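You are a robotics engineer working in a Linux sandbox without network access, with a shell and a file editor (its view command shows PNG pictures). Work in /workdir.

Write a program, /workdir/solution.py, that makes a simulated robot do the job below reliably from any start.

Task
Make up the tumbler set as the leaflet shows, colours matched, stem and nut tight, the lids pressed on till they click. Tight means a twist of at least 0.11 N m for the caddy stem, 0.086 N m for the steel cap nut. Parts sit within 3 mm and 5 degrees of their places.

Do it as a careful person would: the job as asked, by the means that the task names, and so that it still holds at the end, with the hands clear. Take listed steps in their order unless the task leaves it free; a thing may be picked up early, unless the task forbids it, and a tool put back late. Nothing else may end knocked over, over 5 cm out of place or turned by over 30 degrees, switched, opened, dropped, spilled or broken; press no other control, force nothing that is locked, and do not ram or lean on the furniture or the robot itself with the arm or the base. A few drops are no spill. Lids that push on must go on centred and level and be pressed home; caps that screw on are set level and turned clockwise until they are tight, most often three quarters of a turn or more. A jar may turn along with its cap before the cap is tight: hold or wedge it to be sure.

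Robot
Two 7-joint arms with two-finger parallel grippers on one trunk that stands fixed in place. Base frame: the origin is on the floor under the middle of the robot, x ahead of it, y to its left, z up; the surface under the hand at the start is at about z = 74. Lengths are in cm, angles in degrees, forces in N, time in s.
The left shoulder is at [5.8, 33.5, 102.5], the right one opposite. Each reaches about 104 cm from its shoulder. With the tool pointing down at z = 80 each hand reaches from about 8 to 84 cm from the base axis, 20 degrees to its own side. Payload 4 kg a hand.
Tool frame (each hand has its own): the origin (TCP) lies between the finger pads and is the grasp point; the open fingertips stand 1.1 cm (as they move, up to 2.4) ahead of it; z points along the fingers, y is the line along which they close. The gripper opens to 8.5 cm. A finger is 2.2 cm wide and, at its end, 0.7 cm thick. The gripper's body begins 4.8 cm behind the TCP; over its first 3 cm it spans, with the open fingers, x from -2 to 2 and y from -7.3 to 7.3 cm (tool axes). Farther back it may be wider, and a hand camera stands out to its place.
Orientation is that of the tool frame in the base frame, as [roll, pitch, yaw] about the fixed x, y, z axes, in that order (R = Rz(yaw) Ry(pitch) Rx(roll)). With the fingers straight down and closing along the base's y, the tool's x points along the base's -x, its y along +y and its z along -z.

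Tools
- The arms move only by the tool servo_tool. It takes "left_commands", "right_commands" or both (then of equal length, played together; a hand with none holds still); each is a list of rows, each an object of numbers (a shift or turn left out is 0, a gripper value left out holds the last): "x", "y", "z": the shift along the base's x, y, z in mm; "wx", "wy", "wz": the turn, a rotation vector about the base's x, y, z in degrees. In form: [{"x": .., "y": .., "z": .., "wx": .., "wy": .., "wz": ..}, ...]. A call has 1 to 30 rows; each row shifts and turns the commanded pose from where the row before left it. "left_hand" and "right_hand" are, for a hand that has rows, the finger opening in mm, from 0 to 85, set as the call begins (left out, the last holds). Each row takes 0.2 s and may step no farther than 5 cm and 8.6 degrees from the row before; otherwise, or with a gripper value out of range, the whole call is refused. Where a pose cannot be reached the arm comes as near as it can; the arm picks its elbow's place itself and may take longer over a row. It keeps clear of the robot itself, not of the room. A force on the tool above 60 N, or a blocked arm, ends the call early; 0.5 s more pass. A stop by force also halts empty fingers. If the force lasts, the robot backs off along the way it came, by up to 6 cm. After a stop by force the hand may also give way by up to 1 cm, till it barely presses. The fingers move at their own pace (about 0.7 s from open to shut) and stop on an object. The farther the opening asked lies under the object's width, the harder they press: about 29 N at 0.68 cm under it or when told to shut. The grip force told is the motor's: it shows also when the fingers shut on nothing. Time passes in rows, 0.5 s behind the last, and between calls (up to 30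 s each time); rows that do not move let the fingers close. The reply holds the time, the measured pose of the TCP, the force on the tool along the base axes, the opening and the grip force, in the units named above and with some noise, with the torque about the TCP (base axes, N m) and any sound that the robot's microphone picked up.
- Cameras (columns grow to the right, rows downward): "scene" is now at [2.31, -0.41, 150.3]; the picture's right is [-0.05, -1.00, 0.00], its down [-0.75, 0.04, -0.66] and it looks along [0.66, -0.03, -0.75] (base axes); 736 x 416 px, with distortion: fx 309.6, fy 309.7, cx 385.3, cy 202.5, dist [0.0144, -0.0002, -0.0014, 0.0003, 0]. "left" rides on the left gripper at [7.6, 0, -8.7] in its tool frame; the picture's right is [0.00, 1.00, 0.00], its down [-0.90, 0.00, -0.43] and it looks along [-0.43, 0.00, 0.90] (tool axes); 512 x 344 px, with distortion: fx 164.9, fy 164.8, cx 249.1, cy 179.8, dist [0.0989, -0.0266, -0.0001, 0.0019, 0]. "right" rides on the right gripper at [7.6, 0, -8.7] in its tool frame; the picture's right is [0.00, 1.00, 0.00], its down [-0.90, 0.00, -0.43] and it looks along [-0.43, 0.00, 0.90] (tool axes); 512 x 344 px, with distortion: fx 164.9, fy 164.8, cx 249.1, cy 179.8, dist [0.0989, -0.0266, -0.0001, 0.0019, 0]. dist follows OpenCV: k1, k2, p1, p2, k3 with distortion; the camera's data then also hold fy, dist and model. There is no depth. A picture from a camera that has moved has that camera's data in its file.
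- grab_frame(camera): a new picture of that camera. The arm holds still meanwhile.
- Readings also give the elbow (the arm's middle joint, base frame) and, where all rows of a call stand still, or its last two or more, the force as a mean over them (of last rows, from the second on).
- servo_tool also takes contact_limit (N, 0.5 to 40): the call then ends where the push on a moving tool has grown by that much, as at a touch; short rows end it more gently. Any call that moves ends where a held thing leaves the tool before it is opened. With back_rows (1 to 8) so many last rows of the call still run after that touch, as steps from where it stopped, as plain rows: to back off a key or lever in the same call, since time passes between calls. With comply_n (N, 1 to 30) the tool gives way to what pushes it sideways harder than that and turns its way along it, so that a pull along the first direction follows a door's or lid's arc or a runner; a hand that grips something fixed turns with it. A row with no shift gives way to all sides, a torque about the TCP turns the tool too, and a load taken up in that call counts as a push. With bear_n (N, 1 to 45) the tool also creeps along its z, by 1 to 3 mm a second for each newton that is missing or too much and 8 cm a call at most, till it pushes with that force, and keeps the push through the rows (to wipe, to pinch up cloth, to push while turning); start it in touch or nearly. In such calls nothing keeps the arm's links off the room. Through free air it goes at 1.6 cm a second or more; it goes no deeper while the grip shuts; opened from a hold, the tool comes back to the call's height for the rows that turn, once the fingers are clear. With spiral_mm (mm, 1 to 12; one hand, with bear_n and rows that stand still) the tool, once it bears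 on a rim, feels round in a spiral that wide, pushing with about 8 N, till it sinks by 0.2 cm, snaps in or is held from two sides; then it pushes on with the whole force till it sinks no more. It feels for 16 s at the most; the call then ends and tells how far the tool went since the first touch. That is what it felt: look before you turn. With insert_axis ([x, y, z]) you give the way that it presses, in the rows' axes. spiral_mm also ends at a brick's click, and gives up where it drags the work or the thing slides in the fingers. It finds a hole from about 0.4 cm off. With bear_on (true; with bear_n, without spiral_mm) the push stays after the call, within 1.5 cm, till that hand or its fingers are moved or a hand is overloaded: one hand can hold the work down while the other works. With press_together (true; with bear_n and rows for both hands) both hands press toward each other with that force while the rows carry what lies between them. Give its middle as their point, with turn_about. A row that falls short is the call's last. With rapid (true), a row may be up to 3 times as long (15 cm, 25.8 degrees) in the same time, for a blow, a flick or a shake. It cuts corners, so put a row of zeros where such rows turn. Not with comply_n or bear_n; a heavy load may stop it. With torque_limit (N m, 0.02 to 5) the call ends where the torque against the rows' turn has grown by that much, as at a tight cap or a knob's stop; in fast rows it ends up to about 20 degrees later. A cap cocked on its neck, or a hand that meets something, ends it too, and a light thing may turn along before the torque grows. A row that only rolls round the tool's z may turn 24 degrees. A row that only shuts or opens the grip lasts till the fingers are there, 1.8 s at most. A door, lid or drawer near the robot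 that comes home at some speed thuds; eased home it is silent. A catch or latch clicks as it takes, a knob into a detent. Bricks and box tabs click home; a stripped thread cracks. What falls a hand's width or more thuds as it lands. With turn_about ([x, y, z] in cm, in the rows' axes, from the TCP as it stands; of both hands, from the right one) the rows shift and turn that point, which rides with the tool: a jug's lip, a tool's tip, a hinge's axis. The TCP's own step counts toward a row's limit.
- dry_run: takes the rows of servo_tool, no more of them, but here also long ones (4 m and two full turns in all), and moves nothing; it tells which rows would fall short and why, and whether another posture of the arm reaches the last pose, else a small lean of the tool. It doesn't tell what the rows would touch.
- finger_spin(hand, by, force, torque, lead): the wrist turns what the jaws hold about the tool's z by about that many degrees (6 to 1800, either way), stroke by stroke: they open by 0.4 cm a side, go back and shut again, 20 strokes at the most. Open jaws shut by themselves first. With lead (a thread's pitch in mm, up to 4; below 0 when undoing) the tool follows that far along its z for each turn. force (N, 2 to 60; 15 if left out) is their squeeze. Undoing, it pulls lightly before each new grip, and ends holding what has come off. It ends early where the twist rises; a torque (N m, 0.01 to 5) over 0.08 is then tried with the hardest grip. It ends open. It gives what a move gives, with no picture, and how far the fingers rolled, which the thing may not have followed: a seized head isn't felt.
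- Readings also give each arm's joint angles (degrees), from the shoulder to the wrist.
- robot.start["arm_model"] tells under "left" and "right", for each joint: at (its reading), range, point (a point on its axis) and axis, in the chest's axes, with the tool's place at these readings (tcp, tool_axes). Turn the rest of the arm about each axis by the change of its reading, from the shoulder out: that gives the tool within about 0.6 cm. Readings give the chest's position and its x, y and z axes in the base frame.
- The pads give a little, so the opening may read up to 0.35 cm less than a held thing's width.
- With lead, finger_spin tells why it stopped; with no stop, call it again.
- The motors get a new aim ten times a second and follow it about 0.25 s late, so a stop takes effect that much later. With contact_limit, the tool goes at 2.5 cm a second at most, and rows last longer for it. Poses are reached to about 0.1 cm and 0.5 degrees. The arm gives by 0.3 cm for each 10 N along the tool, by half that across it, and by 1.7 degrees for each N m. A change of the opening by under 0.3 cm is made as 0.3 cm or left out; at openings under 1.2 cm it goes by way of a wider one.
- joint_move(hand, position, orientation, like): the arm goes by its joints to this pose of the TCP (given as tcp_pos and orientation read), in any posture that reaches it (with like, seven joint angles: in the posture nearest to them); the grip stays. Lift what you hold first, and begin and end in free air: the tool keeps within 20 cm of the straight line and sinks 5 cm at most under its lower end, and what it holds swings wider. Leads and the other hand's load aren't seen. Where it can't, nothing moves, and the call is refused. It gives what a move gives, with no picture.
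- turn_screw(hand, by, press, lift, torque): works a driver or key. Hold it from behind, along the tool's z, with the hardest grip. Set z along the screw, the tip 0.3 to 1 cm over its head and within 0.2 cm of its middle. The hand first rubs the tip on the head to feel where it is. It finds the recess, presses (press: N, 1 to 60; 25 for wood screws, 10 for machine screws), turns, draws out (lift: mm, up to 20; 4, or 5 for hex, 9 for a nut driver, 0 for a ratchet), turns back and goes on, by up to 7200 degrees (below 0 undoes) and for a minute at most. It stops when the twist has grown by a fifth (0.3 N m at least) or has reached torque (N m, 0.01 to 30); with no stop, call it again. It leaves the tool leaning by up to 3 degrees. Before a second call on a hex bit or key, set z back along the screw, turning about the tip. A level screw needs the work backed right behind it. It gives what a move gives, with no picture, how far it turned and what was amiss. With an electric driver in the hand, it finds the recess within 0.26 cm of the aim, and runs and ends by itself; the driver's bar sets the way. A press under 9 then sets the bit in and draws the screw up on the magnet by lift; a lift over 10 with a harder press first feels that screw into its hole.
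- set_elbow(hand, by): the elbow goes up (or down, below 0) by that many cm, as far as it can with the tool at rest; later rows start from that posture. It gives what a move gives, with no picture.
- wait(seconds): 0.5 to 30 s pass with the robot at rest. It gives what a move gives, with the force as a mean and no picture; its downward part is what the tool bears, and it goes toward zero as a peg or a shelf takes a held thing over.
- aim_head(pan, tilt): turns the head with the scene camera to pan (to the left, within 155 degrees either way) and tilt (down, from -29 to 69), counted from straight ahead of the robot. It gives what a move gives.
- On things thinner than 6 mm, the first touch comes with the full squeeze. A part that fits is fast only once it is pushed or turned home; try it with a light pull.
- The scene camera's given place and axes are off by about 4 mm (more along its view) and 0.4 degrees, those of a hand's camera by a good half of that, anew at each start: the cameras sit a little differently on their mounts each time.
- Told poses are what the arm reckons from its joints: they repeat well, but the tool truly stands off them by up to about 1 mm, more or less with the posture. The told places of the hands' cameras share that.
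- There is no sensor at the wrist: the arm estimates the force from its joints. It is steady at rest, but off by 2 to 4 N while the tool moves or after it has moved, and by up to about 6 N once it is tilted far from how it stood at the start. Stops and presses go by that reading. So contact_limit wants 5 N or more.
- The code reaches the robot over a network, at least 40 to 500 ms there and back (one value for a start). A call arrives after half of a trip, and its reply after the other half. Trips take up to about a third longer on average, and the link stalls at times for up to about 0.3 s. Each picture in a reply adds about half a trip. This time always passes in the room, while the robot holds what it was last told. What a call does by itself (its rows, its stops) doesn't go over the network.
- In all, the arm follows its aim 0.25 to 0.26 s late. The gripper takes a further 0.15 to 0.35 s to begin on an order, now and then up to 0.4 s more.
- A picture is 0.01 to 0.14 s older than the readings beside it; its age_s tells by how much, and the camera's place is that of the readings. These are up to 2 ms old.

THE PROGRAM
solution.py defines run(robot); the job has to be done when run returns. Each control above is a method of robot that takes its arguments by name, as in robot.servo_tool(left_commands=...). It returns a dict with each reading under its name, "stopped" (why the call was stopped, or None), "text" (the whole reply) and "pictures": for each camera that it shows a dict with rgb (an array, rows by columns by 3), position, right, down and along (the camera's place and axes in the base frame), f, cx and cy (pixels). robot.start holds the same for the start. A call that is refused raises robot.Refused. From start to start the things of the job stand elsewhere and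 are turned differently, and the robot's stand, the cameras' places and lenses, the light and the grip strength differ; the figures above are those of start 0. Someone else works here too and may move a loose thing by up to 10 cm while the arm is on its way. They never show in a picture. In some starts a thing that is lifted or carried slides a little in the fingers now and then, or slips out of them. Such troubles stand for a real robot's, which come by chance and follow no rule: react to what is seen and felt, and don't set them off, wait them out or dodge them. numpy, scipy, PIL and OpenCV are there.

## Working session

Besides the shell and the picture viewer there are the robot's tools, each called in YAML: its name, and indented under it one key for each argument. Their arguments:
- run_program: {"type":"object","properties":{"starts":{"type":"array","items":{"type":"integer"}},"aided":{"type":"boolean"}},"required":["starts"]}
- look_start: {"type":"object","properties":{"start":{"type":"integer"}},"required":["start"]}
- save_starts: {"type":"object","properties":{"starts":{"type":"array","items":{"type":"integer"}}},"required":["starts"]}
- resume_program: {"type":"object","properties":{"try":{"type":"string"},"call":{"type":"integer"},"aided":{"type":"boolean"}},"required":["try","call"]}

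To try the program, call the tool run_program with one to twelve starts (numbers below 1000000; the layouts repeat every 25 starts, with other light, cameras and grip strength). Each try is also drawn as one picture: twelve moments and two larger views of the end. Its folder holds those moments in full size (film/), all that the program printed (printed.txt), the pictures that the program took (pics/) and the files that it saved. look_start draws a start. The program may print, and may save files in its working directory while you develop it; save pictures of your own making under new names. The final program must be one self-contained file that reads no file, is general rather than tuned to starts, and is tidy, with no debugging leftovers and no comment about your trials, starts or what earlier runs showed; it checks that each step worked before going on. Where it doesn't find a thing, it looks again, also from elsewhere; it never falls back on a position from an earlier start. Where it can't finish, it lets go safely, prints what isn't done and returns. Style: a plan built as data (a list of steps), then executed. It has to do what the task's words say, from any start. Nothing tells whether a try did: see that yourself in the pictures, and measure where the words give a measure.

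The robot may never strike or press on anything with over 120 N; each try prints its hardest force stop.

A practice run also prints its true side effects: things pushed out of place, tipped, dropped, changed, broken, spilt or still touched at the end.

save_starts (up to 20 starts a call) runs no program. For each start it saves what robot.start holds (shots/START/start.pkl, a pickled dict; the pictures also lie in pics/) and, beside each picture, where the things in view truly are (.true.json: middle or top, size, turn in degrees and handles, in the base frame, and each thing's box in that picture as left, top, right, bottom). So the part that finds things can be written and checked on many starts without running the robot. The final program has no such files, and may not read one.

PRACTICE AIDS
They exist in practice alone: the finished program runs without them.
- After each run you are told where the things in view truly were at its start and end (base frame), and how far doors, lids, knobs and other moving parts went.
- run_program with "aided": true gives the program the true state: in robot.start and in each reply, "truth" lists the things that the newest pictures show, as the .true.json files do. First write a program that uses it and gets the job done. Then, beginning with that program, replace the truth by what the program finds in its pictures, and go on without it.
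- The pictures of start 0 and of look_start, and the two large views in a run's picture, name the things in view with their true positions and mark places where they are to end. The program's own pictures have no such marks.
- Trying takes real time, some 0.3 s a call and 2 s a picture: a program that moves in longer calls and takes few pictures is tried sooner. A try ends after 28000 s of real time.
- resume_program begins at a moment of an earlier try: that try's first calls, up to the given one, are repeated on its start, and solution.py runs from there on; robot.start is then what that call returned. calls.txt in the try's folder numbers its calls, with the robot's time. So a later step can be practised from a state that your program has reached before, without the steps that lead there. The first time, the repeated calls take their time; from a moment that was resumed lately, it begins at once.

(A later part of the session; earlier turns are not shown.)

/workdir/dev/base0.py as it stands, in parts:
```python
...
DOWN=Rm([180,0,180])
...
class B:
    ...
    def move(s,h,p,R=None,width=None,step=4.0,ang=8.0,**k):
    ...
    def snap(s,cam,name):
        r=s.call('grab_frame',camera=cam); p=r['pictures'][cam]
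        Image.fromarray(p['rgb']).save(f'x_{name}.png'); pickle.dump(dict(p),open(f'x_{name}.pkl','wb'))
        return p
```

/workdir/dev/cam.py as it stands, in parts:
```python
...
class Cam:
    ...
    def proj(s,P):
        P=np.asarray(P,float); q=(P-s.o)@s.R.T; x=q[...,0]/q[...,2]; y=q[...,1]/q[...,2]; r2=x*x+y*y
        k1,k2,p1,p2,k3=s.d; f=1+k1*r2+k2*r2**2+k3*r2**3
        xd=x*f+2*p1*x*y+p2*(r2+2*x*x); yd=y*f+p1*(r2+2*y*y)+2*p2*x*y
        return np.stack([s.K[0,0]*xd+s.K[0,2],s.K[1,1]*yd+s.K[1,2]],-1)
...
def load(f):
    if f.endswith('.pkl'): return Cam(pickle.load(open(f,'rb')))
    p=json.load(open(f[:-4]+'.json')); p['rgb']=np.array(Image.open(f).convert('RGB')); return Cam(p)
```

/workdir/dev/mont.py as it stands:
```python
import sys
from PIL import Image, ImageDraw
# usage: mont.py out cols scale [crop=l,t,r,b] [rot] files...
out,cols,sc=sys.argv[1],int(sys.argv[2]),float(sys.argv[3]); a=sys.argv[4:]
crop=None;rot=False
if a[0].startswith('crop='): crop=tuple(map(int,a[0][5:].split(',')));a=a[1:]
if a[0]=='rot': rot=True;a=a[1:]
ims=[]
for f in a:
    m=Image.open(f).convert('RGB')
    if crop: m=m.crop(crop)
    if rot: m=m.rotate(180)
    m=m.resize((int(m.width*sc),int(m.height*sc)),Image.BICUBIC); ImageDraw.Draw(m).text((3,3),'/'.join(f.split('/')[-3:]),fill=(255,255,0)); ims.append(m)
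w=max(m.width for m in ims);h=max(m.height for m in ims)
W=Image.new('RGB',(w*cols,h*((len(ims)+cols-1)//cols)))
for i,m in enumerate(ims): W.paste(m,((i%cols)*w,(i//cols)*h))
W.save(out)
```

View /workdir/runs/004_start0/film.png

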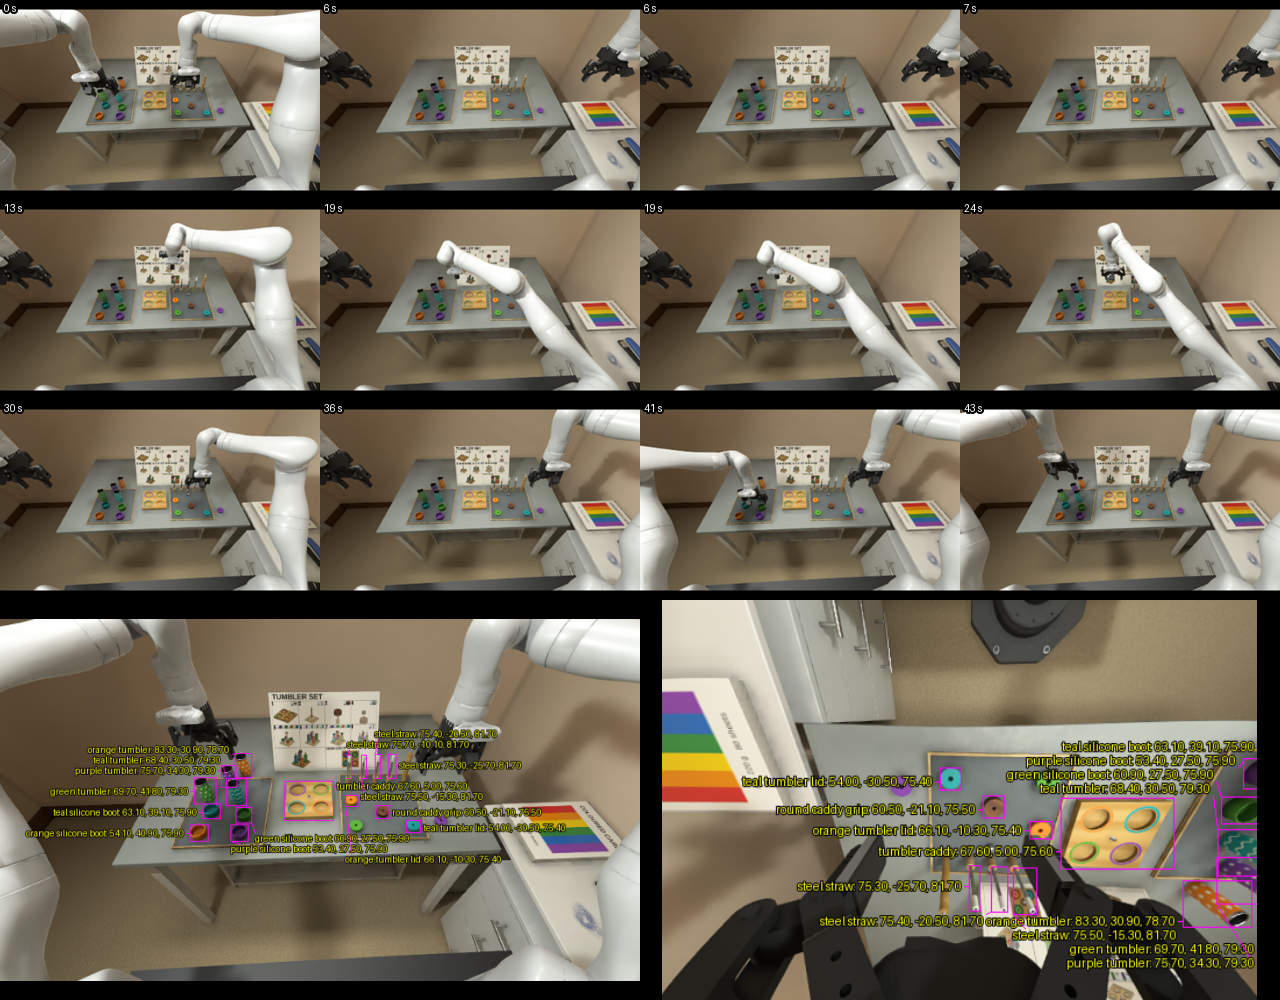

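```bash
cd /workdir
cat dev/base0.py > solution.py; cat >> solution.py <<'E'
def run(robot):
    b=B(robot)
    b.move('left',[42,50,112],DOWN)
    b.move('right',[42,-50,112],DOWN)
    b.snap('scene','scene')
    b.move('left',[62,30,100],DOWN); b.snap('left','l0')
    b.move('right',[62,-28,100],DOWN); b.snap('right','r0')
E
python3 - <<'E'
import pickle,numpy as np
for s in range(25):
    d=pickle.load(open(f'shots/{s}/start.pkl','rb')); p=d['pictures']
    def mount(h):
        from scipy.spatial.transform import Rotation as R
        Rt=R.from_euler('xyz',d[h+'_orientation'],degrees=True).as_matrix()
        return (Rt.T@(p[h]['position']-d[h+'_tcp_pos'])).round(2),(Rt.T@p[h]['along']).round(3),p[h]['f'],p[h]['rgb'].shape[:2]
    print(s,d['left_tcp_pos'],d['right_tcp_pos'],d['chest position'][2],d['head pan, tilt'],p['scene']['position'],p['scene']['f'],*mount('left'),*mount('right')[:3])
E
```

```text
0 [47.4, 26.57, 103.77] [52.91, -12.18, 101.01] 102.47 [-3.0, 48.5] [  2.31  -0.41 150.3 ] 309.6 [ 7.5  -0.04 -8.67] [-0.43   0.001  0.903] 164.9 (344, 512) [ 7.65 -0.02 -8.75] [-0.43   0.     0.903] 164.9
1 [48.73, 24.06, 104.05] [48.93, -23.66, 102.96] 102.48 [-2.1, 47.7] [  2.38  -0.29 150.41] 294.4 [ 7.54 -0.06 -8.68] [-0.43   0.003  0.903] 164.9 (344, 512) [ 7.57  0.04 -8.73] [-0.431  0.003  0.902] 164.9
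2 [43.11, 15.93, 107.71] [41.34, -20.04, 109.25] 102.49 [-5.9, 48.2] [  2.3   -0.82 150.34] 311.4 [ 7.55  0.05 -8.68] [-0.43   0.     0.903] 164.9 (344, 512) [ 7.58 -0.05 -8.73] [-0.431 -0.     0.902] 164.9
3 [42.23, 18.24, 109.73] [43.79, -14.03, 107.94] 102.5 [5.6, 50.5] [  2.09   0.75 150.02] 308.8 [ 7.53  0.02 -8.66] [-0.433  0.     0.902] 164.9 (344, 512) [ 7.58 -0.05 -8.71] [-0.432  0.     0.902] 164.9
4 [47.63, 26.25, 101.74] [44.45, -11.7, 107.54] 102.47 [3.1, 49.0] [  2.26   0.43 150.24] 267.5 [ 7.64 -0.04 -8.69] [-0.43   0.     0.903] 164.9 (344, 512) [ 7.53  0.04 -8.72] [-0.43   0.001  0.903] 164.9
5 [51.54, 26.56, 101.26] [51.61, -16.9, 99.03] 102.47 [0.1, 48.2] [2.3400e+00 1.0000e-02 1.5034e+02] 293.8 [ 7.54  0.04 -8.7 ] [-0.429  0.     0.903] 164.9 (344, 512) [ 7.6  -0.05 -8.74] [-0.43  -0.     0.903] 164.9
6 [48.39, 24.69, 106.68] [49.97, -21.34, 99.54] 102.47 [0.8, 49.2] [2.2600e+00 1.1000e-01 1.5021e+02] 343.6 [ 7.6   0.04 -8.67] [-0.432 -0.     0.902] 164.9 (344, 512) [ 7.62  0.01 -8.72] [-0.431  0.     0.902] 164.9
7 [43.33, 15.44, 107.85] [47.19, -26.88, 105.7] 102.48 [-20.0, 55.4] [  1.21  -2.49 149.4 ] 314.5 [ 7.6  -0.05 -8.69] [-0.431 -0.001  0.902] 164.9 (344, 512) [ 7.56  0.04 -8.7 ] [-0.431 -0.001  0.902] 164.9
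8 [43.35, 15.21, 108.04] [50.7, -19.46, 104.71] 102.46 [-2.3, 48.5] [  2.32  -0.32 150.31] 288.7 [ 7.59  0.04 -8.7 ] [-0.43   0.002  0.903] 164.9 (344, 512) [ 7.48 -0.02 -8.74] [-0.43   0.001  0.903] 164.9
9 [53.5, 29.35, 99.27] [51.92, -15.91, 101.42] 102.49 [-13.1, 42.0] [  2.63  -1.92 151.23] 304.0 [ 7.6  -0.06 -8.66] [-0.431 -0.     0.902] 164.9 (344, 512) [ 7.59  0.05 -8.71] [-0.431  0.     0.902] 164.9
10 [49.57, 22.14, 101.51] [43.85, -13.8, 105.71] 102.48 [-0.6, 48.6] [ 2.3100e+00 -9.0000e-02  1.5029e+02] 301.9 [ 7.59 -0.04 -8.69] [-0.429 -0.001  0.903] 164.9 (344, 512) [ 7.58  0.05 -8.72] [-0.429 -0.     0.903] 164.9
11 [40.31, 22.08, 109.32] [43.96, -13.44, 106.03] 102.47 [-1.0, 49.5] [ 2.2300e+00 -1.4000e-01  1.5017e+02] 328.8 [ 7.58  0.02 -8.67] [-0.432 -0.001  0.902] 164.9 (344, 512) [ 7.56 -0.06 -8.73] [-0.432 -0.001  0.902] 164.9
12 [47.33, 26.68, 102.8] [43.8, -13.89, 106.57] 102.48 [1.4, 48.8] [  2.28   0.19 150.26] 302.5 [ 7.56  0.07 -8.67] [-0.432  0.     0.902] 164.9 (344, 512) [ 7.55 -0.03 -8.7 ] [-0.431 -0.001  0.902] 164.9
13 [42.16, 18.31, 109.1] [43.72, -14.31, 107.5] 102.48 [-4.2, 48.5] [  2.3   -0.58 150.3 ] 294.4 [ 7.52 -0.04 -8.68] [-0.431  0.001  0.902] 164.9 (344, 512) [ 7.61  0.04 -8.72] [-0.431  0.001  0.902] 164.9
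14 [44.19, 12.47, 106.48] [49.52, -22.42, 100.09] 102.46 [-4.4, 48.2] [  2.32  -0.61 150.35] 308.2 [ 7.55 -0.06 -8.7 ] [-0.429  0.001  0.903] 164.9 (344, 512) [ 7.57  0.07 -8.74] [-0.429 -0.     0.903] 164.9
15 [49.91, 21.37, 98.86] [50.42, -20.34, 102.31] 102.48 [-2.2, 47.4] [  2.41  -0.3  150.45] 337.4 [ 7.62 -0.05 -8.67] [-0.43  -0.002  0.903] 164.9 (344, 512) [ 7.54  0.03 -8.74] [-0.431 -0.001  0.902] 164.9
16 [43.77, 14.31, 106.4] [48.82, -23.92, 100.44] 102.47 [1.8, 48.9] [  2.27   0.25 150.25] 265.8 [ 7.62  0.02 -8.71] [-0.429 -0.001  0.904] 164.9 (344, 512) [ 7.52 -0.01 -8.71] [-0.428 -0.001  0.904] 164.9
17 [49.34, 22.82, 104.11] [42.93, -16.55, 108.31] 102.48 [-8.8, 48.1] [  2.26  -1.22 150.35] 356.5 [ 7.56  0.   -8.69] [-0.43  -0.     0.903] 164.9 (344, 512) [ 7.6  -0.05 -8.74] [-0.43   0.     0.903] 164.9
18 [47.65, 26.05, 107.25] [44.19, -12.73, 107.72] 102.47 [3.5, 50.0] [  2.21   0.48 150.05] 291.2 [ 7.6   0.05 -8.68] [-0.431 -0.     0.902] 164.9 (344, 512) [ 7.56 -0.05 -8.72] [-0.432 -0.001  0.902] 164.9
19 [49.73, 22.11, 106.57] [42.45, -17.72, 109.76] 102.48 [-0.5, 49.0] [ 2.2700e+00 -7.0000e-02  1.5024e+02] 341.3 [ 7.52  0.01 -8.65] [-0.431 -0.     0.902] 164.9 (344, 512) [ 7.63 -0.05 -8.74] [-0.431  0.001  0.902] 164.9
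20 [42.78, 16.84, 108.57] [51.25, -18.18, 102.19] 102.47 [-8.2, 48.8] [  2.21  -1.12 150.26] 319.8 [ 7.52 -0.01 -8.7 ] [-0.43   0.001  0.903] 164.9 (344, 512) [ 7.61 -0.01 -8.73] [-0.43   0.     0.903] 164.9
21 [52.99, 33.59, 99.13] [43.12, -15.89, 106.78] 102.49 [7.5, 51.0] [  2.02   1.   149.96] 280.3 [ 7.59 -0.08 -8.66] [-0.43   0.     0.903] 164.9 (344, 512) [ 7.58  0.08 -8.7 ] [-0.431  0.     0.902] 164.9
22 [44.78, 10.29, 106.07] [51.53, -30.67, 101.75] 102.49 [-10.1, 48.3] [  2.21  -1.39 150.32] 272.0 [ 7.54  0.08 -8.68] [-0.43  -0.001  0.903] 164.9 (344, 512) [ 7.59 -0.06 -8.73] [-0.431 -0.002  0.903] 164.9
23 [53.47, 30.98, 100.83] [51.97, -25.33, 100.55] 102.48 [-2.4, 49.1] [  2.26  -0.33 150.23] 283.4 [ 7.51  0.05 -8.68] [-0.43   0.001  0.903] 164.9 (344, 512) [ 7.58 -0.   -8.7 ] [-0.429 -0.001  0.903] 164.9
24 [49.83, 21.77, 105.4] [44.53, -11.47, 109.75] 102.47 [0.8, 47.7] [2.4900e+00 1.1000e-01 1.5031e+02] 278.9 [ 7.55  0.02 -8.7 ] [-0.431 -0.001  0.902] 164.9 (344, 512) [ 7.59 -0.01 -8.71] [-0.43  -0.001  0.903] 164.9
```

run_program:
  starts: [1,2,3,4,5,6,7,8,9,10,11,12]

```text
start 1: the program ran to its end; ended at 13 s after 7 calls; force stops 0; side effects: none; picture: runs/005_start1/film.png
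truly, at the start (base frame, cm): tumbler caddy middle [66.6, -0.9, 75.6], turned -91.0 degrees; teal silicone boot middle [52.3, 40.3, 75.9], turned -84.0 degrees; teal tumbler middle [68.4, 25.5, 79.3], turned -90.0 degrees; steel straw middle [75.9, -15.4, 81.7], turned -91.0 degrees; orange silicone boot middle [55.6, 29.7, 75.9], turned 47.0 degrees; orange tumbler middle [76.1, 25.5, 79.3], turned -90.0 degrees; steel straw middle [75.8, -20.6, 81.7], turned -91.0 degrees; green silicone boot middle [60.9, 22.5, 75.9], turned -90.0 degrees; green tumbler middle [74.3, 34.8, 79.3], turned -170.0 degrees; steel straw middle [75.7, -25.8, 81.7], turned -91.0 degrees; purple silicone boot middle [54.5, 17.7, 75.9], turned 5.0 degrees; purple tumbler middle [60.1, 40.4, 79.3], turned 49.0 degrees; steel straw middle [75.5, -31.0, 81.7], turned -91.0 degrees; round caddy grip middle [53.6, -31.6, 75.5], turned 102.0 degrees; teal tumbler lid middle [62.6, -46.1, 74.8], turned 1.0 degrees; orange tumbler lid middle [70.7, -14.8, 75.4], turned -101.0 degrees
truly, at the end (base frame, cm): tumbler caddy middle [66.6, -0.9, 75.6], turned -91.0 degrees; teal silicone boot middle [52.3, 40.3, 75.9], turned -84.0 degrees; teal tumbler middle [68.4, 25.5, 79.3], turned -90.0 degrees; steel straw middle [75.9, -15.4, 81.7], turned -91.0 degrees; orange silicone boot middle [55.6, 29.7, 75.9], turned 47.0 degrees; orange tumbler middle [76.1, 25.5, 79.3], turned -90.0 degrees; steel straw middle [75.8, -20.6, 81.7], turned -91.0 degrees; green silicone boot middle [60.9, 22.5, 75.9], turned -90.0 degrees; green tumbler middle [74.3, 34.8, 79.3], turned -170.0 degrees; steel straw middle [75.7, -25.8, 81.7], turned -91.0 degrees; purple silicone boot middle [54.5, 17.7, 75.9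], turned 5.0 degrees; purple tumbler middle [60.1, 40.4, 79.3], turned 49.0 degrees; steel straw middle [75.5, -31.0, 81.7], turned -91.0 degrees; round caddy grip middle [53.6, -31.6, 75.5], turned 102.0 degrees; teal tumbler lid middle [62.6, -46.1, 74.8], turned 1.0 degrees; orange tumbler lid middle [70.7, -14.8, 75.4], turned -101.0 degrees

start 2: the program ran to its end; ended at 13 s after 7 calls; force stops 0; side effects: none; picture: runs/005_start2/film.png
truly, at the start (base frame, cm): tumbler caddy middle [67.6, -5.0, 75.6], turned -90.0 degrees; teal silicone boot middle [60.9, 28.5, 75.9], turned -90.0 degrees; teal tumbler middle [68.4, 20.5, 79.3], turned -90.0 degrees; steel straw middle [73.5, -21.4, 81.7], turned -92.0 degrees; orange silicone boot middle [53.4, 28.5, 75.9], turned -90.0 degrees; orange tumbler middle [76.1, 20.5, 79.3], turned -90.0 degrees; steel straw middle [73.3, -26.6, 81.7], turned -92.0 degrees; green silicone boot middle [60.9, 17.5, 75.9], turned -90.0 degrees; green tumbler middle [52.8, 20.1, 79.3], turned 9.0 degrees; steel straw middle [73.1, -31.7, 81.7], turned -92.0 degrees; purple silicone boot middle [52.8, 12.6, 75.9], turned 91.0 degrees; purple tumbler middle [76.0, 34.6, 79.3], turned -159.0 degrees; steel straw middle [72.9, -36.9, 81.7], turned -92.0 degrees; round caddy grip middle [61.1, -36.0, 75.5], turned -128.0 degrees; teal tumbler lid middle [53.6, -34.1, 75.4], turned -13.0 degrees; orange tumbler lid middle [66.2, -21.6, 75.4], turned -107.0 degrees
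truly, at the end (base frame, cm): tumbler caddy middle [67.6, -5.0, 75.6], turned -90.0 degrees; teal silicone boot middle [60.9, 28.5, 75.9], turned -90.0 degrees; teal tumbler middle [68.4, 20.5, 79.3], turned -90.0 degrees; steel straw middle [73.5, -21.4, 81.7], turned -92.0 degrees; orange silicone boot middle [53.4, 28.5, 75.9], turned -90.0 degrees; orange tumbler middle [76.1, 20.5, 79.3], turned -90.0 degrees; steel straw middle [73.3, -26.6, 81.7], turned -92.0 degrees; green silicone boot middle [60.9, 17.5, 75.9], turned -90.0 degrees; green tumbler middle [52.8, 20.1, 79.3], turned 9.0 degrees; steel straw middle [73.1, -31.7, 81.7], turned -92.0 degrees; purple silicone boot middle [52.8, 12.6, 75.9], turned 91.0 degrees; purple tumbler middle [76.0, 34.6, 79.3], turned -159.0 degrees; steel straw middle [72.9, -36.9, 81.7], turned -92.0 degrees; round caddy grip middle [61.1, -36.0, 75.5], turned -128.0 degrees; teal tumbler lid middle [53.6, -34.1, 75.4], turned -13.0 degrees; orange tumbler lid middle [66.2, -21.6, 75.4], turned -107.0 degrees

start 3: the program ran to its end; ended at 15 s after 7 calls; force stops 0; side effects: none; picture: runs/005_start3/film.png
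truly, at the start (base frame, cm): tumbler caddy middle [67.1, -0.7, 75.6], turned -87.0 degrees; teal silicone boot middle [69.9, 32.3, 75.9], turned -175.0 degrees; teal tumbler middle [68.4, 25.5, 79.3], turned -90.0 degrees; steel straw middle [76.0, -17.1, 81.7], turned -94.0 degrees; orange silicone boot middle [53.4, 33.5, 75.9], turned -90.0 degrees; orange tumbler middle [76.1, 25.5, 79.3], turned -90.0 degrees; steel straw middle [75.6, -22.2, 81.7], turned -94.0 degrees; green silicone boot middle [60.9, 22.5, 75.9], turned -90.0 degrees; green tumbler middle [58.6, 40.8, 79.3], turned 34.0 degrees; steel straw middle [75.3, -27.4, 81.7], turned -94.0 degrees; purple silicone boot middle [54.4, 26.0, 75.9], turned -98.0 degrees; purple tumbler middle [76.9, 35.3, 79.3], turned -47.0 degrees; steel straw middle [74.9, -32.6, 81.7], turned -94.0 degrees; round caddy grip middle [70.6, -20.5, 75.5], turned 131.0 degrees; teal tumbler lid middle [69.2, -31.0, 75.4], turned -155.0 degrees; orange tumbler lid middle [61.7, -15.0, 75.4], turned -22.0 degrees
truly, at the end (base frame, cm): tumbler caddy middle [67.1, -0.7, 75.6], turned -87.0 degrees; teal silicone boot middle [69.9, 32.3, 75.9], turned -175.0 degrees; teal tumbler middle [68.4, 25.5, 79.3], turned -90.0 degrees; steel straw middle [76.0, -17.1, 81.7], turned -94.0 degrees; orange silicone boot middle [53.4, 33.5, 75.9], turned -90.0 degrees; orange tumbler middle [76.1, 25.5, 79.3], turned -90.0 degrees; steel straw middle [75.6, -22.2, 81.7], turned -94.0 degrees; green silicone boot middle [60.9, 22.5, 75.9], turned -90.0 degrees; green tumbler middle [58.6, 40.8, 79.3], turned 34.0 degrees; steel straw middle [75.3, -27.4, 81.7], turned -94.0 degrees; purple silicone boot middle [54.4, 26.0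, 75.9], turned -98.0 degrees; purple tumbler middle [76.9, 35.3, 79.3], turned -47.0 degrees; steel straw middle [74.9, -32.6, 81.7], turned -94.0 degrees; round caddy grip middle [70.6, -20.5, 75.5], turned 131.0 degrees; teal tumbler lid middle [69.2, -31.0, 75.4], turned -155.0 degrees; orange tumbler lid middle [61.7, -15.0, 75.4], turned -22.0 degrees

start 4: the program ran to its end; ended at 13 s after 7 calls; force stops 0; side effects: none; picture: runs/005_start4/film.png
truly, at the start (base frame, cm): tumbler caddy middle [67.6, 0.0, 75.6], turned -90.0 degrees; teal silicone boot middle [66.7, 38.4, 75.9], turned 71.0 degrees; teal tumbler middle [68.4, 25.5, 79.3], turned -90.0 degrees; steel straw middle [74.1, -17.6, 81.7], turned -94.0 degrees; orange silicone boot middle [53.4, 33.5, 75.9], turned -90.0 degrees; orange tumbler middle [76.1, 25.5, 79.3], turned -90.0 degrees; steel straw middle [73.7, -22.8, 81.7], turned -94.0 degrees; green silicone boot middle [60.9, 22.5, 75.9], turned -90.0 degrees; green tumbler middle [55.1, 40.6, 79.3], turned 6.0 degrees; steel straw middle [73.4, -28.0, 81.7], turned -94.0 degrees; purple silicone boot middle [53.5, 24.8, 75.9], turned 165.0 degrees; purple tumbler middle [74.9, 34.6, 79.3], turned 20.0 degrees; steel straw middle [73.0, -33.1, 81.7], turned -94.0 degrees; round caddy grip middle [57.5, -38.8, 75.5], turned 134.0 degrees; teal tumbler lid middle [65.7, -30.0, 75.4], turned 153.0 degrees; orange tumbler lid middle [61.0, -18.1, 75.4], turned -94.0 degrees
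truly, at the end (base frame, cm): tumbler caddy middle [67.6, 0.0, 75.6], turned -90.0 degrees; teal silicone boot middle [66.7, 38.4, 75.9], turned 71.0 degrees; teal tumbler middle [68.4, 25.5, 79.3], turned -90.0 degrees; steel straw middle [74.1, -17.6, 81.7], turned -94.0 degrees; orange silicone boot middle [53.4, 33.5, 75.9], turned -90.0 degrees; orange tumbler middle [76.1, 25.5, 79.3], turned -90.0 degrees; steel straw middle [73.7, -22.8, 81.7], turned -94.0 degrees; green silicone boot middle [60.9, 22.5, 75.9], turned -90.0 degrees; green tumbler middle [55.1, 40.6, 79.3], turned 6.0 degrees; steel straw middle [73.4, -28.0, 81.7], turned -94.0 degrees; purple silicone boot middle [53.5, 24.8, 75.9], turned 165.0 degrees; purple tumbler middle [74.9, 34.6, 79.3], turned 20.0 degrees; steel straw middle [73.0, -33.1, 81.7], turned -94.0 degrees; round caddy grip middle [57.5, -38.8, 75.5], turned 134.0 degrees; teal tumbler lid middle [65.7, -30.0, 75.4], turned 153.0 degrees; orange tumbler lid middle [61.0, -18.1, 75.4], turned -94.0 degrees

start 5: the program ran to its end; ended at 14 s after 7 calls; force stops 0; side effects: none; picture: runs/005_start5/film.png
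truly, at the start (base frame, cm): tumbler caddy middle [66.3, -1.7, 75.6], turned -95.0 degrees; teal silicone boot middle [60.9, 33.5, 75.9], turned -90.0 degrees; teal tumbler middle [68.4, 25.5, 79.3], turned -90.0 degrees; steel straw middle [75.1, -18.0, 81.7], turned -90.0 degrees; orange silicone boot middle [54.9, 40.3, 75.9], turned -77.0 degrees; orange tumbler middle [76.1, 25.5, 79.3], turned -90.0 degrees; steel straw middle [75.1, -23.2, 81.7], turned -90.0 degrees; green silicone boot middle [60.9, 22.5, 75.9], turned -90.0 degrees; green tumbler middle [69.0, 38.5, 79.3], turned -167.0 degrees; steel straw middle [75.1, -28.4, 81.7], turned -90.0 degrees; purple silicone boot middle [52.7, 17.8, 75.9], turned 105.0 degrees; purple tumbler middle [76.1, 36.5, 79.3], turned -90.0 degrees; steel straw middle [75.1, -33.6, 81.7], turned -90.0 degrees; round caddy grip middle [66.1, -46.2, 74.9], turned 120.0 degrees; teal tumbler lid middle [69.1, -20.8, 75.4], turned -58.0 degrees; orange tumbler lid middle [62.1, -19.5, 75.4], turned -90.0 degrees
truly, at the end (base frame, cm): tumbler caddy middle [66.3, -1.7, 75.6], turned -95.0 degrees; teal silicone boot middle [60.9, 33.5, 75.9], turned -90.0 degrees; teal tumbler middle [68.4, 25.5, 79.3], turned -90.0 degrees; steel straw middle [75.1, -18.0, 81.7], turned -90.0 degrees; orange silicone boot middle [54.9, 40.3, 75.9], turned -77.0 degrees; orange tumbler middle [76.1, 25.5, 79.3], turned -90.0 degrees; steel straw middle [75.1, -23.2, 81.7], turned -90.0 degrees; green silicone boot middle [60.9, 22.5, 75.9], turned -90.0 degrees; green tumbler middle [69.0, 38.5, 79.3], turned -167.0 degrees; steel straw middle [75.1, -28.4, 81.7], turned -90.0 degrees; purple silicone boot middle [52.7, 17.8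, 75.9], turned 105.0 degrees; purple tumbler middle [76.1, 36.5, 79.3], turned -90.0 degrees; steel straw middle [75.1, -33.6, 81.7], turned -90.0 degrees; round caddy grip middle [66.1, -46.2, 74.9], turned 120.0 degrees; teal tumbler lid middle [69.1, -20.8, 75.4], turned -58.0 degrees; orange tumbler lid middle [62.1, -19.5, 75.4], turned -90.0 degrees

start 6: the program ran to its end; ended at 13 s after 7 calls; force stops 0; side effects: none; picture: runs/005_start6/film.png
truly, at the start (base frame, cm): tumbler caddy middle [66.1, -2.2, 75.6], turned -96.0 degrees; teal silicone boot middle [54.8, 39.7, 75.9], turned 55.0 degrees; teal tumbler middle [68.4, 25.5, 79.3], turned -90.0 degrees; steel straw middle [75.0, -19.5, 81.7], turned -89.0 degrees; orange silicone boot middle [53.4, 33.5, 75.9], turned -90.0 degrees; orange tumbler middle [74.8, 25.7, 79.3], turned -7.0 degrees; steel straw middle [75.1, -24.7, 81.7], turned -89.0 degrees; green silicone boot middle [60.9, 22.5, 75.9], turned -90.0 degrees; green tumbler middle [68.4, 36.5, 79.3], turned -90.0 degrees; steel straw middle [75.2, -29.9, 81.7], turned -89.0 degrees; purple silicone boot middle [53.4, 22.5, 75.9], turned -90.0 degrees; purple tumbler middle [76.1, 36.5, 79.3], turned -90.0 degrees; steel straw middle [75.3, -35.1, 81.7], turned -89.0 degrees; round caddy grip middle [62.8, -39.2, 75.5], turned -89.0 degrees; teal tumbler lid middle [69.3, -26.1, 75.4], turned -71.0 degrees; orange tumbler lid middle [68.5, -18.5, 75.4], turned 88.0 degrees
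truly, at the end (base frame, cm): tumbler caddy middle [66.1, -2.2, 75.6], turned -96.0 degrees; teal silicone boot middle [54.8, 39.7, 75.9], turned 55.0 degrees; teal tumbler middle [68.4, 25.5, 79.3], turned -90.0 degrees; steel straw middle [75.0, -19.5, 81.7], turned -89.0 degrees; orange silicone boot middle [53.4, 33.5, 75.9], turned -90.0 degrees; orange tumbler middle [74.8, 25.7, 79.3], turned -7.0 degrees; steel straw middle [75.1, -24.7, 81.7], turned -89.0 degrees; green silicone boot middle [60.9, 22.5, 75.9], turned -90.0 degrees; green tumbler middle [68.4, 36.5, 79.3], turned -90.0 degrees; steel straw middle [75.2, -29.9, 81.7], turned -89.0 degrees; purple silicone boot middle [53.4, 22.5, 75.9], turned -90.0 degrees; purple tumbler middle [76.1, 36.5, 79.3], turned -90.0 degrees; steel straw middle [75.3, -35.1, 81.7], turned -89.0 degrees; round caddy grip middle [62.8, -39.2, 75.5], turned -89.0 degrees; teal tumbler lid middle [69.3, -26.1, 75.4], turned -71.0 degrees; orange tumbler lid middle [68.5, -18.5, 75.4], turned 88.0 degrees

start 7: the program ran to its end; ended at 12 s after 7 calls; force stops 0; side effects: none; picture: runs/005_start7/film.png
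truly, at the start (base frame, cm): tumbler caddy middle [65.2, -11.9, 75.6], turned -92.0 degrees; teal silicone boot middle [60.6, 27.2, 75.9], turned -98.0 degrees; teal tumbler middle [68.4, 15.5, 79.3], turned -90.0 degrees; steel straw middle [76.4, -26.8, 81.7], turned -91.0 degrees; orange silicone boot middle [53.1, 27.1, 75.9], turned 90.0 degrees; orange tumbler middle [76.1, 15.5, 79.3], turned -90.0 degrees; steel straw middle [76.3, -32.0, 81.7], turned -91.0 degrees; green silicone boot middle [60.9, 12.5, 75.9], turned -90.0 degrees; green tumbler middle [58.6, 19.7, 79.3], turned -88.0 degrees; steel straw middle [76.2, -37.2, 81.7], turned -91.0 degrees; purple silicone boot middle [53.4, 12.5, 75.9], turned -90.0 degrees; purple tumbler middle [76.0, 25.1, 79.3], turned 134.0 degrees; steel straw middle [76.1, -42.4, 81.7], turned -91.0 degrees; round caddy grip middle [67.1, -55.7, 74.9], turned 163.0 degrees; teal tumbler lid middle [66.2, -39.8, 75.4], turned -48.0 degrees; orange tumbler lid middle [65.5, -28.2, 75.4], turned 40.0 degrees
truly, at the end (base frame, cm): tumbler caddy middle [65.2, -11.9, 75.6], turned -92.0 degrees; teal silicone boot middle [60.6, 27.2, 75.9], turned -98.0 degrees; teal tumbler middle [68.4, 15.5, 79.3], turned -90.0 degrees; steel straw middle [76.4, -26.8, 81.7], turned -91.0 degrees; orange silicone boot middle [53.1, 27.1, 75.9], turned 90.0 degrees; orange tumbler middle [76.1, 15.5, 79.3], turned -90.0 degrees; steel straw middle [76.3, -32.0, 81.7], turned -91.0 degrees; green silicone boot middle [60.9, 12.5, 75.9], turned -90.0 degrees; green tumbler middle [58.6, 19.7, 79.3], turned -88.0 degrees; steel straw middle [76.2, -37.2, 81.7], turned -91.0 degrees; purple silicone boot middle [53.4, 12.5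, 75.9], turned -90.0 degrees; purple tumbler middle [76.0, 25.1, 79.3], turned 134.0 degrees; steel straw middle [76.1, -42.4, 81.7], turned -91.0 degrees; round caddy grip middle [67.1, -55.7, 74.9], turned 163.0 degrees; teal tumbler lid middle [66.2, -39.8, 75.4], turned -48.0 degrees; orange tumbler lid middle [65.5, -28.2, 75.4], turned 40.0 degrees

start 8: the program ran to its end; ended at 13 s after 7 calls; force stops 0; side effects: none; picture: runs/005_start8/film.png
truly, at the start (base frame, cm): tumbler caddy middle [64.1, -6.8, 75.6], turned -103.0 degrees; teal silicone boot middle [60.8, 33.7, 75.9], turned -54.0 degrees; teal tumbler middle [68.4, 20.5, 79.3], turned -90.0 degrees; steel straw middle [75.1, -23.0, 81.7], turned -90.0 degrees; orange silicone boot middle [55.8, 24.5, 75.9], turned -157.0 degrees; orange tumbler middle [82.2, 20.6, 78.7], turned 140.0 degrees; steel straw middle [75.1, -28.2, 81.7], turned -90.0 degrees; green silicone boot middle [60.9, 17.5, 75.9], turned -90.0 degrees; green tumbler middle [68.8, 33.3, 79.3], turned -94.0 degrees; steel straw middle [75.1, -33.4, 81.7], turned -90.0 degrees; purple silicone boot middle [53.4, 17.5, 75.9], turned -90.0 degrees; purple tumbler middle [76.1, 31.5, 79.3], turned -90.0 degrees; steel straw middle [75.1, -38.6, 81.7], turned -90.0 degrees; round caddy grip middle [61.1, -33.4, 75.5], turned 11.0 degrees; teal tumbler lid middle [68.2, -33.5, 75.4], turned -17.0 degrees; orange tumbler lid middle [71.0, -24.7, 75.4], turned 89.0 degrees
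truly, at the end (base frame, cm): tumbler caddy middle [64.1, -6.8, 75.6], turned -103.0 degrees; teal silicone boot middle [60.8, 33.7, 75.9], turned -54.0 degrees; teal tumbler middle [68.4, 20.5, 79.3], turned -90.0 degrees; steel straw middle [75.1, -23.0, 81.7], turned -90.0 degrees; orange silicone boot middle [55.8, 24.5, 75.9], turned -157.0 degrees; orange tumbler middle [82.2, 20.6, 78.7], turned 140.0 degrees; steel straw middle [75.1, -28.2, 81.7], turned -90.0 degrees; green silicone boot middle [60.9, 17.5, 75.9], turned -90.0 degrees; green tumbler middle [68.8, 33.3, 79.3], turned -94.0 degrees; steel straw middle [75.1, -33.4, 81.7], turned -90.0 degrees; purple silicone boot middle [53.4, 17.5, 75.9], turned -90.0 degrees; purple tumbler middle [76.1, 31.5, 79.3], turned -90.0 degrees; steel straw middle [75.1, -38.6, 81.7], turned -90.0 degrees; round caddy grip middle [61.1, -33.4, 75.5], turned 11.0 degrees; teal tumbler lid middle [68.2, -33.5, 75.4], turned -17.0 degrees; orange tumbler lid middle [71.0, -24.7, 75.4], turned 89.0 degrees

start 9: the program ran to its end; ended at 14 s after 7 calls; force stops 0; side effects: none; picture: runs/005_start9/film.png
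truly, at the start (base frame, cm): tumbler caddy middle [67.0, -1.5, 75.6], turned -88.0 degrees; teal silicone boot middle [60.4, 29.7, 75.9], turned -115.0 degrees; teal tumbler middle [70.4, 25.6, 79.3], turned 83.0 degrees; steel straw middle [74.1, -17.7, 81.7], turned -90.0 degrees; orange silicone boot middle [53.8, 39.6, 75.9], turned -144.0 degrees; orange tumbler middle [76.1, 25.5, 79.3], turned -90.0 degrees; steel straw middle [74.1, -22.9, 81.7], turned -90.0 degrees; green silicone boot middle [60.9, 22.5, 75.9], turned -90.0 degrees; green tumbler middle [66.0, 39.0, 79.3], turned 51.0 degrees; steel straw middle [74.1, -28.1, 81.7], turned -90.0 degrees; purple silicone boot middle [53.6, 18.9, 75.9], turned 41.0 degrees; purple tumbler middle [76.1, 36.5, 79.3], turned -90.0 degrees; steel straw middle [74.0, -33.3, 81.7], turned -90.0 degrees; round caddy grip middle [70.4, -46.0, 74.9], turned 16.0 degrees; teal tumbler lid middle [53.5, -44.9, 75.0], turned 145.0 degrees; orange tumbler lid middle [66.2, -17.8, 75.4], turned 92.0 degrees
truly, at the end (base frame, cm): tumbler caddy middle [67.0, -1.5, 75.6], turned -88.0 degrees; teal silicone boot middle [60.4, 29.7, 75.9], turned -115.0 degrees; teal tumbler middle [70.4, 25.6, 79.3], turned 83.0 degrees; steel straw middle [74.1, -17.7, 81.7], turned -90.0 degrees; orange silicone boot middle [53.8, 39.6, 75.9], turned -144.0 degrees; orange tumbler middle [76.1, 25.5, 79.3], turned -90.0 degrees; steel straw middle [74.1, -22.9, 81.7], turned -90.0 degrees; green silicone boot middle [60.9, 22.5, 75.9], turned -90.0 degrees; green tumbler middle [66.0, 39.0, 79.3], turned 51.0 degrees; steel straw middle [74.1, -28.1, 81.7], turned -90.0 degrees; purple silicone boot middle [53.6, 18.9, 75.9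], turned 41.0 degrees; purple tumbler middle [76.1, 36.5, 79.3], turned -90.0 degrees; steel straw middle [74.0, -33.3, 81.7], turned -90.0 degrees; round caddy grip middle [70.4, -46.0, 74.9], turned 16.0 degrees; teal tumbler lid middle [53.5, -44.9, 75.0], turned 145.0 degrees; orange tumbler lid middle [66.2, -17.8, 75.4], turned 92.0 degrees

start 10: the program ran to its end; ended at 12 s after 7 calls; force stops 0; side effects: none; picture: runs/005_start10/film.png
truly, at the start (base frame, cm): tumbler caddy middle [66.1, -1.1, 75.6], turned -93.0 degrees; teal silicone boot middle [61.3, 40.4, 75.9], turned -36.0 degrees; teal tumbler middle [68.4, 25.5, 79.3], turned -90.0 degrees; steel straw middle [75.1, -18.0, 81.7], turned -90.0 degrees; orange silicone boot middle [52.1, 33.6, 75.9], turned -19.0 degrees; orange tumbler middle [83.5, 25.7, 78.7], turned -106.0 degrees; steel straw middle [75.1, -23.2, 81.7], turned -90.0 degrees; green silicone boot middle [60.9, 22.5, 75.9], turned -90.0 degrees; green tumbler middle [59.7, 31.9, 79.3], turned -167.0 degrees; steel straw middle [75.1, -28.4, 81.7], turned -90.0 degrees; purple silicone boot middle [53.4, 22.5, 75.9], turned -90.0 degrees; purple tumbler middle [69.5, 40.0, 79.3], turned -56.0 degrees; steel straw middle [75.1, -33.6, 81.7], turned -90.0 degrees; round caddy grip middle [58.3, -26.2, 75.5], turned -177.0 degrees; teal tumbler lid middle [68.8, -19.9, 75.4], turned -34.0 degrees; orange tumbler lid middle [61.2, -19.5, 75.4], turned 114.0 degrees
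truly, at the end (base frame, cm): tumbler caddy middle [66.1, -1.1, 75.6], turned -93.0 degrees; teal silicone boot middle [61.3, 40.4, 75.9], turned -36.0 degrees; teal tumbler middle [68.4, 25.5, 79.3], turned -90.0 degrees; steel straw middle [75.1, -18.0, 81.7], turned -90.0 degrees; orange silicone boot middle [52.1, 33.6, 75.9], turned -19.0 degrees; orange tumbler middle [83.5, 25.7, 78.7], turned -106.0 degrees; steel straw middle [75.1, -23.2, 81.7], turned -90.0 degrees; green silicone boot middle [60.9, 22.5, 75.9], turned -90.0 degrees; green tumbler middle [59.7, 31.9, 79.3], turned -167.0 degrees; steel straw middle [75.1, -28.4, 81.7], turned -90.0 degrees; purple silicone boot middle [53.4, 22.5, 75.9], turned -90.0 degrees; purple tumbler middle [69.5, 40.0, 79.3], turned -56.0 degrees; steel straw middle [75.1, -33.6, 81.7], turned -90.0 degrees; round caddy grip middle [58.3, -26.2, 75.5], turned -177.0 degrees; teal tumbler lid middle [68.8, -19.9, 75.4], turned -34.0 degrees; orange tumbler lid middle [61.2, -19.5, 75.4], turned 114.0 degrees

start 11: the program ran to its end; ended at 12 s after 7 calls; force stops 0; side effects: none; picture: runs/005_start11/film.png
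truly, at the start (base frame, cm): tumbler caddy middle [67.6, 0.0, 75.6], turned -90.0 degrees; teal silicone boot middle [62.6, 30.9, 75.9], turned -78.0 degrees; teal tumbler middle [69.5, 25.2, 79.3], turned -103.0 degrees; steel straw middle [74.0, -16.8, 81.7], turned -93.0 degrees; orange silicone boot middle [53.2, 37.7, 75.9], turned 56.0 degrees; orange tumbler middle [76.1, 25.5, 79.3], turned -90.0 degrees; steel straw middle [73.7, -22.0, 81.7], turned -93.0 degrees; green silicone boot middle [60.9, 22.5, 75.9], turned -90.0 degrees; green tumbler middle [64.6, 40.0, 79.3], turned 110.0 degrees; steel straw middle [73.5, -27.2, 81.7], turned -93.0 degrees; purple silicone boot middle [53.0, 23.1, 75.9], turned -13.0 degrees; purple tumbler middle [76.1, 32.3, 79.3], turned -78.0 degrees; steel straw middle [73.2, -32.4, 81.7], turned -93.0 degrees; round caddy grip middle [66.8, -32.2, 75.5], turned -175.0 degrees; teal tumbler lid middle [56.4, -30.8, 75.4], turned 170.0 degrees; orange tumbler lid middle [64.6, -16.6, 75.4], turned 87.0 degrees
truly, at the end (base frame, cm): tumbler caddy middle [67.6, 0.0, 75.6], turned -90.0 degrees; teal silicone boot middle [62.6, 30.9, 75.9], turned -78.0 degrees; teal tumbler middle [69.5, 25.2, 79.3], turned -103.0 degrees; steel straw middle [74.0, -16.8, 81.7], turned -93.0 degrees; orange silicone boot middle [53.2, 37.7, 75.9], turned 56.0 degrees; orange tumbler middle [76.1, 25.5, 79.3], turned -90.0 degrees; steel straw middle [73.7, -22.0, 81.7], turned -93.0 degrees; green silicone boot middle [60.9, 22.5, 75.9], turned -90.0 degrees; green tumbler middle [64.6, 40.0, 79.3], turned 110.0 degrees; steel straw middle [73.5, -27.2, 81.7], turned -93.0 degrees; purple silicone boot middle [53.0, 23.1,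 75.9], turned -13.0 degrees; purple tumbler middle [76.1, 32.3, 79.3], turned -78.0 degrees; steel straw middle [73.2, -32.4, 81.7], turned -93.0 degrees; round caddy grip middle [66.8, -32.2, 75.5], turned -175.0 degrees; teal tumbler lid middle [56.4, -30.8, 75.4], turned 170.0 degrees; orange tumbler lid middle [64.6, -16.6, 75.4], turned 87.0 degrees

start 12: the program ran to its end; ended at 13 s after 7 calls; force stops 0; side effects: none; picture: runs/005_start12/film.png
truly, at the start (base frame, cm): tumbler caddy middle [65.8, -0.6, 75.6], turned -87.0 degrees; teal silicone boot middle [60.9, 33.5, 75.9], turned -90.0 degrees; teal tumbler middle [68.4, 25.5, 79.3], turned -90.0 degrees; steel straw middle [75.1, -18.0, 81.7], turned -90.0 degrees; orange silicone boot middle [53.4, 33.5, 75.9], turned -90.0 degrees; orange tumbler middle [76.1, 25.5, 79.3], turned -90.0 degrees; steel straw middle [75.1, -23.2, 81.7], turned -90.0 degrees; green silicone boot middle [60.9, 22.5, 75.9], turned -90.0 degrees; green tumbler middle [68.5, 35.0, 79.3], turned -179.0 degrees; steel straw middle [75.1, -28.4, 81.7], turned -90.0 degrees; purple silicone boot middle [53.4, 22.5, 75.9], turned -90.0 degrees; purple tumbler middle [76.1, 36.5, 79.3], turned -90.0 degrees; steel straw middle [75.1, -33.6, 81.7], turned -90.0 degrees; round caddy grip middle [69.3, -46.0, 74.9], turned -90.0 degrees; teal tumbler lid middle [57.0, -28.7, 75.4], turned -104.0 degrees; orange tumbler lid middle [63.3, -17.8, 75.4], turned -75.0 degrees
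truly, at the end (base frame, cm): tumbler caddy middle [65.8, -0.6, 75.6], turned -87.0 degrees; teal silicone boot middle [60.9, 33.5, 75.9], turned -90.0 degrees; teal tumbler middle [68.4, 25.5, 79.3], turned -90.0 degrees; steel straw middle [75.1, -18.0, 81.7], turned -90.0 degrees; orange silicone boot middle [53.4, 33.5, 75.9], turned -90.0 degrees; orange tumbler middle [76.1, 25.5, 79.3], turned -90.0 degrees; steel straw middle [75.1, -23.2, 81.7], turned -90.0 degrees; green silicone boot middle [60.9, 22.5, 75.9], turned -90.0 degrees; green tumbler middle [68.5, 35.0, 79.3], turned -179.0 degrees; steel straw middle [75.1, -28.4, 81.7], turned -90.0 degrees; purple silicone boot middle [53.4, 22.5, 75.9], turned -90.0 degrees; purple tumbler middle [76.1, 36.5, 79.3], turned -90.0 degrees; steel straw middle [75.1, -33.6, 81.7], turned -90.0 degrees; round caddy grip middle [69.3, -46.0, 74.9], turned -90.0 degrees; teal tumbler lid middle [57.0, -28.7, 75.4], turned -104.0 degrees; orange tumbler lid middle [63.3, -17.8, 75.4], turned -75.0 degrees
```

```bash
cd /workdir; ls runs; python3 - <<'E'
import sys; sys.path.insert(0,'dev')
from cam import *
W=Image.new('RGB',(3*660,4*330))
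for i in range(12):
    c=load(f'runs/005_start{i+1}/x_scene.pkl')
    X,Y=np.meshgrid(98-np.arange(330)/6,52-np.arange(660)/6,indexing='ij')
    uv=c.proj(np.stack([X,Y,np.full_like(X,75.)],-1)).astype(np.float32)
    W.paste(Image.fromarray(cv2.remap(c.rgb,uv[...,0],uv[...,1],cv2.INTER_CUBIC)),((i%3)*660,(i//3)*330))
W.save('dev/m.png')
E
```

```text
003_start1
004_start0
005_start1
005_start10
005_start11
005_start12
005_start2
005_start3
005_start4
005_start5
005_start6
005_start7
005_start8
005_start9
```

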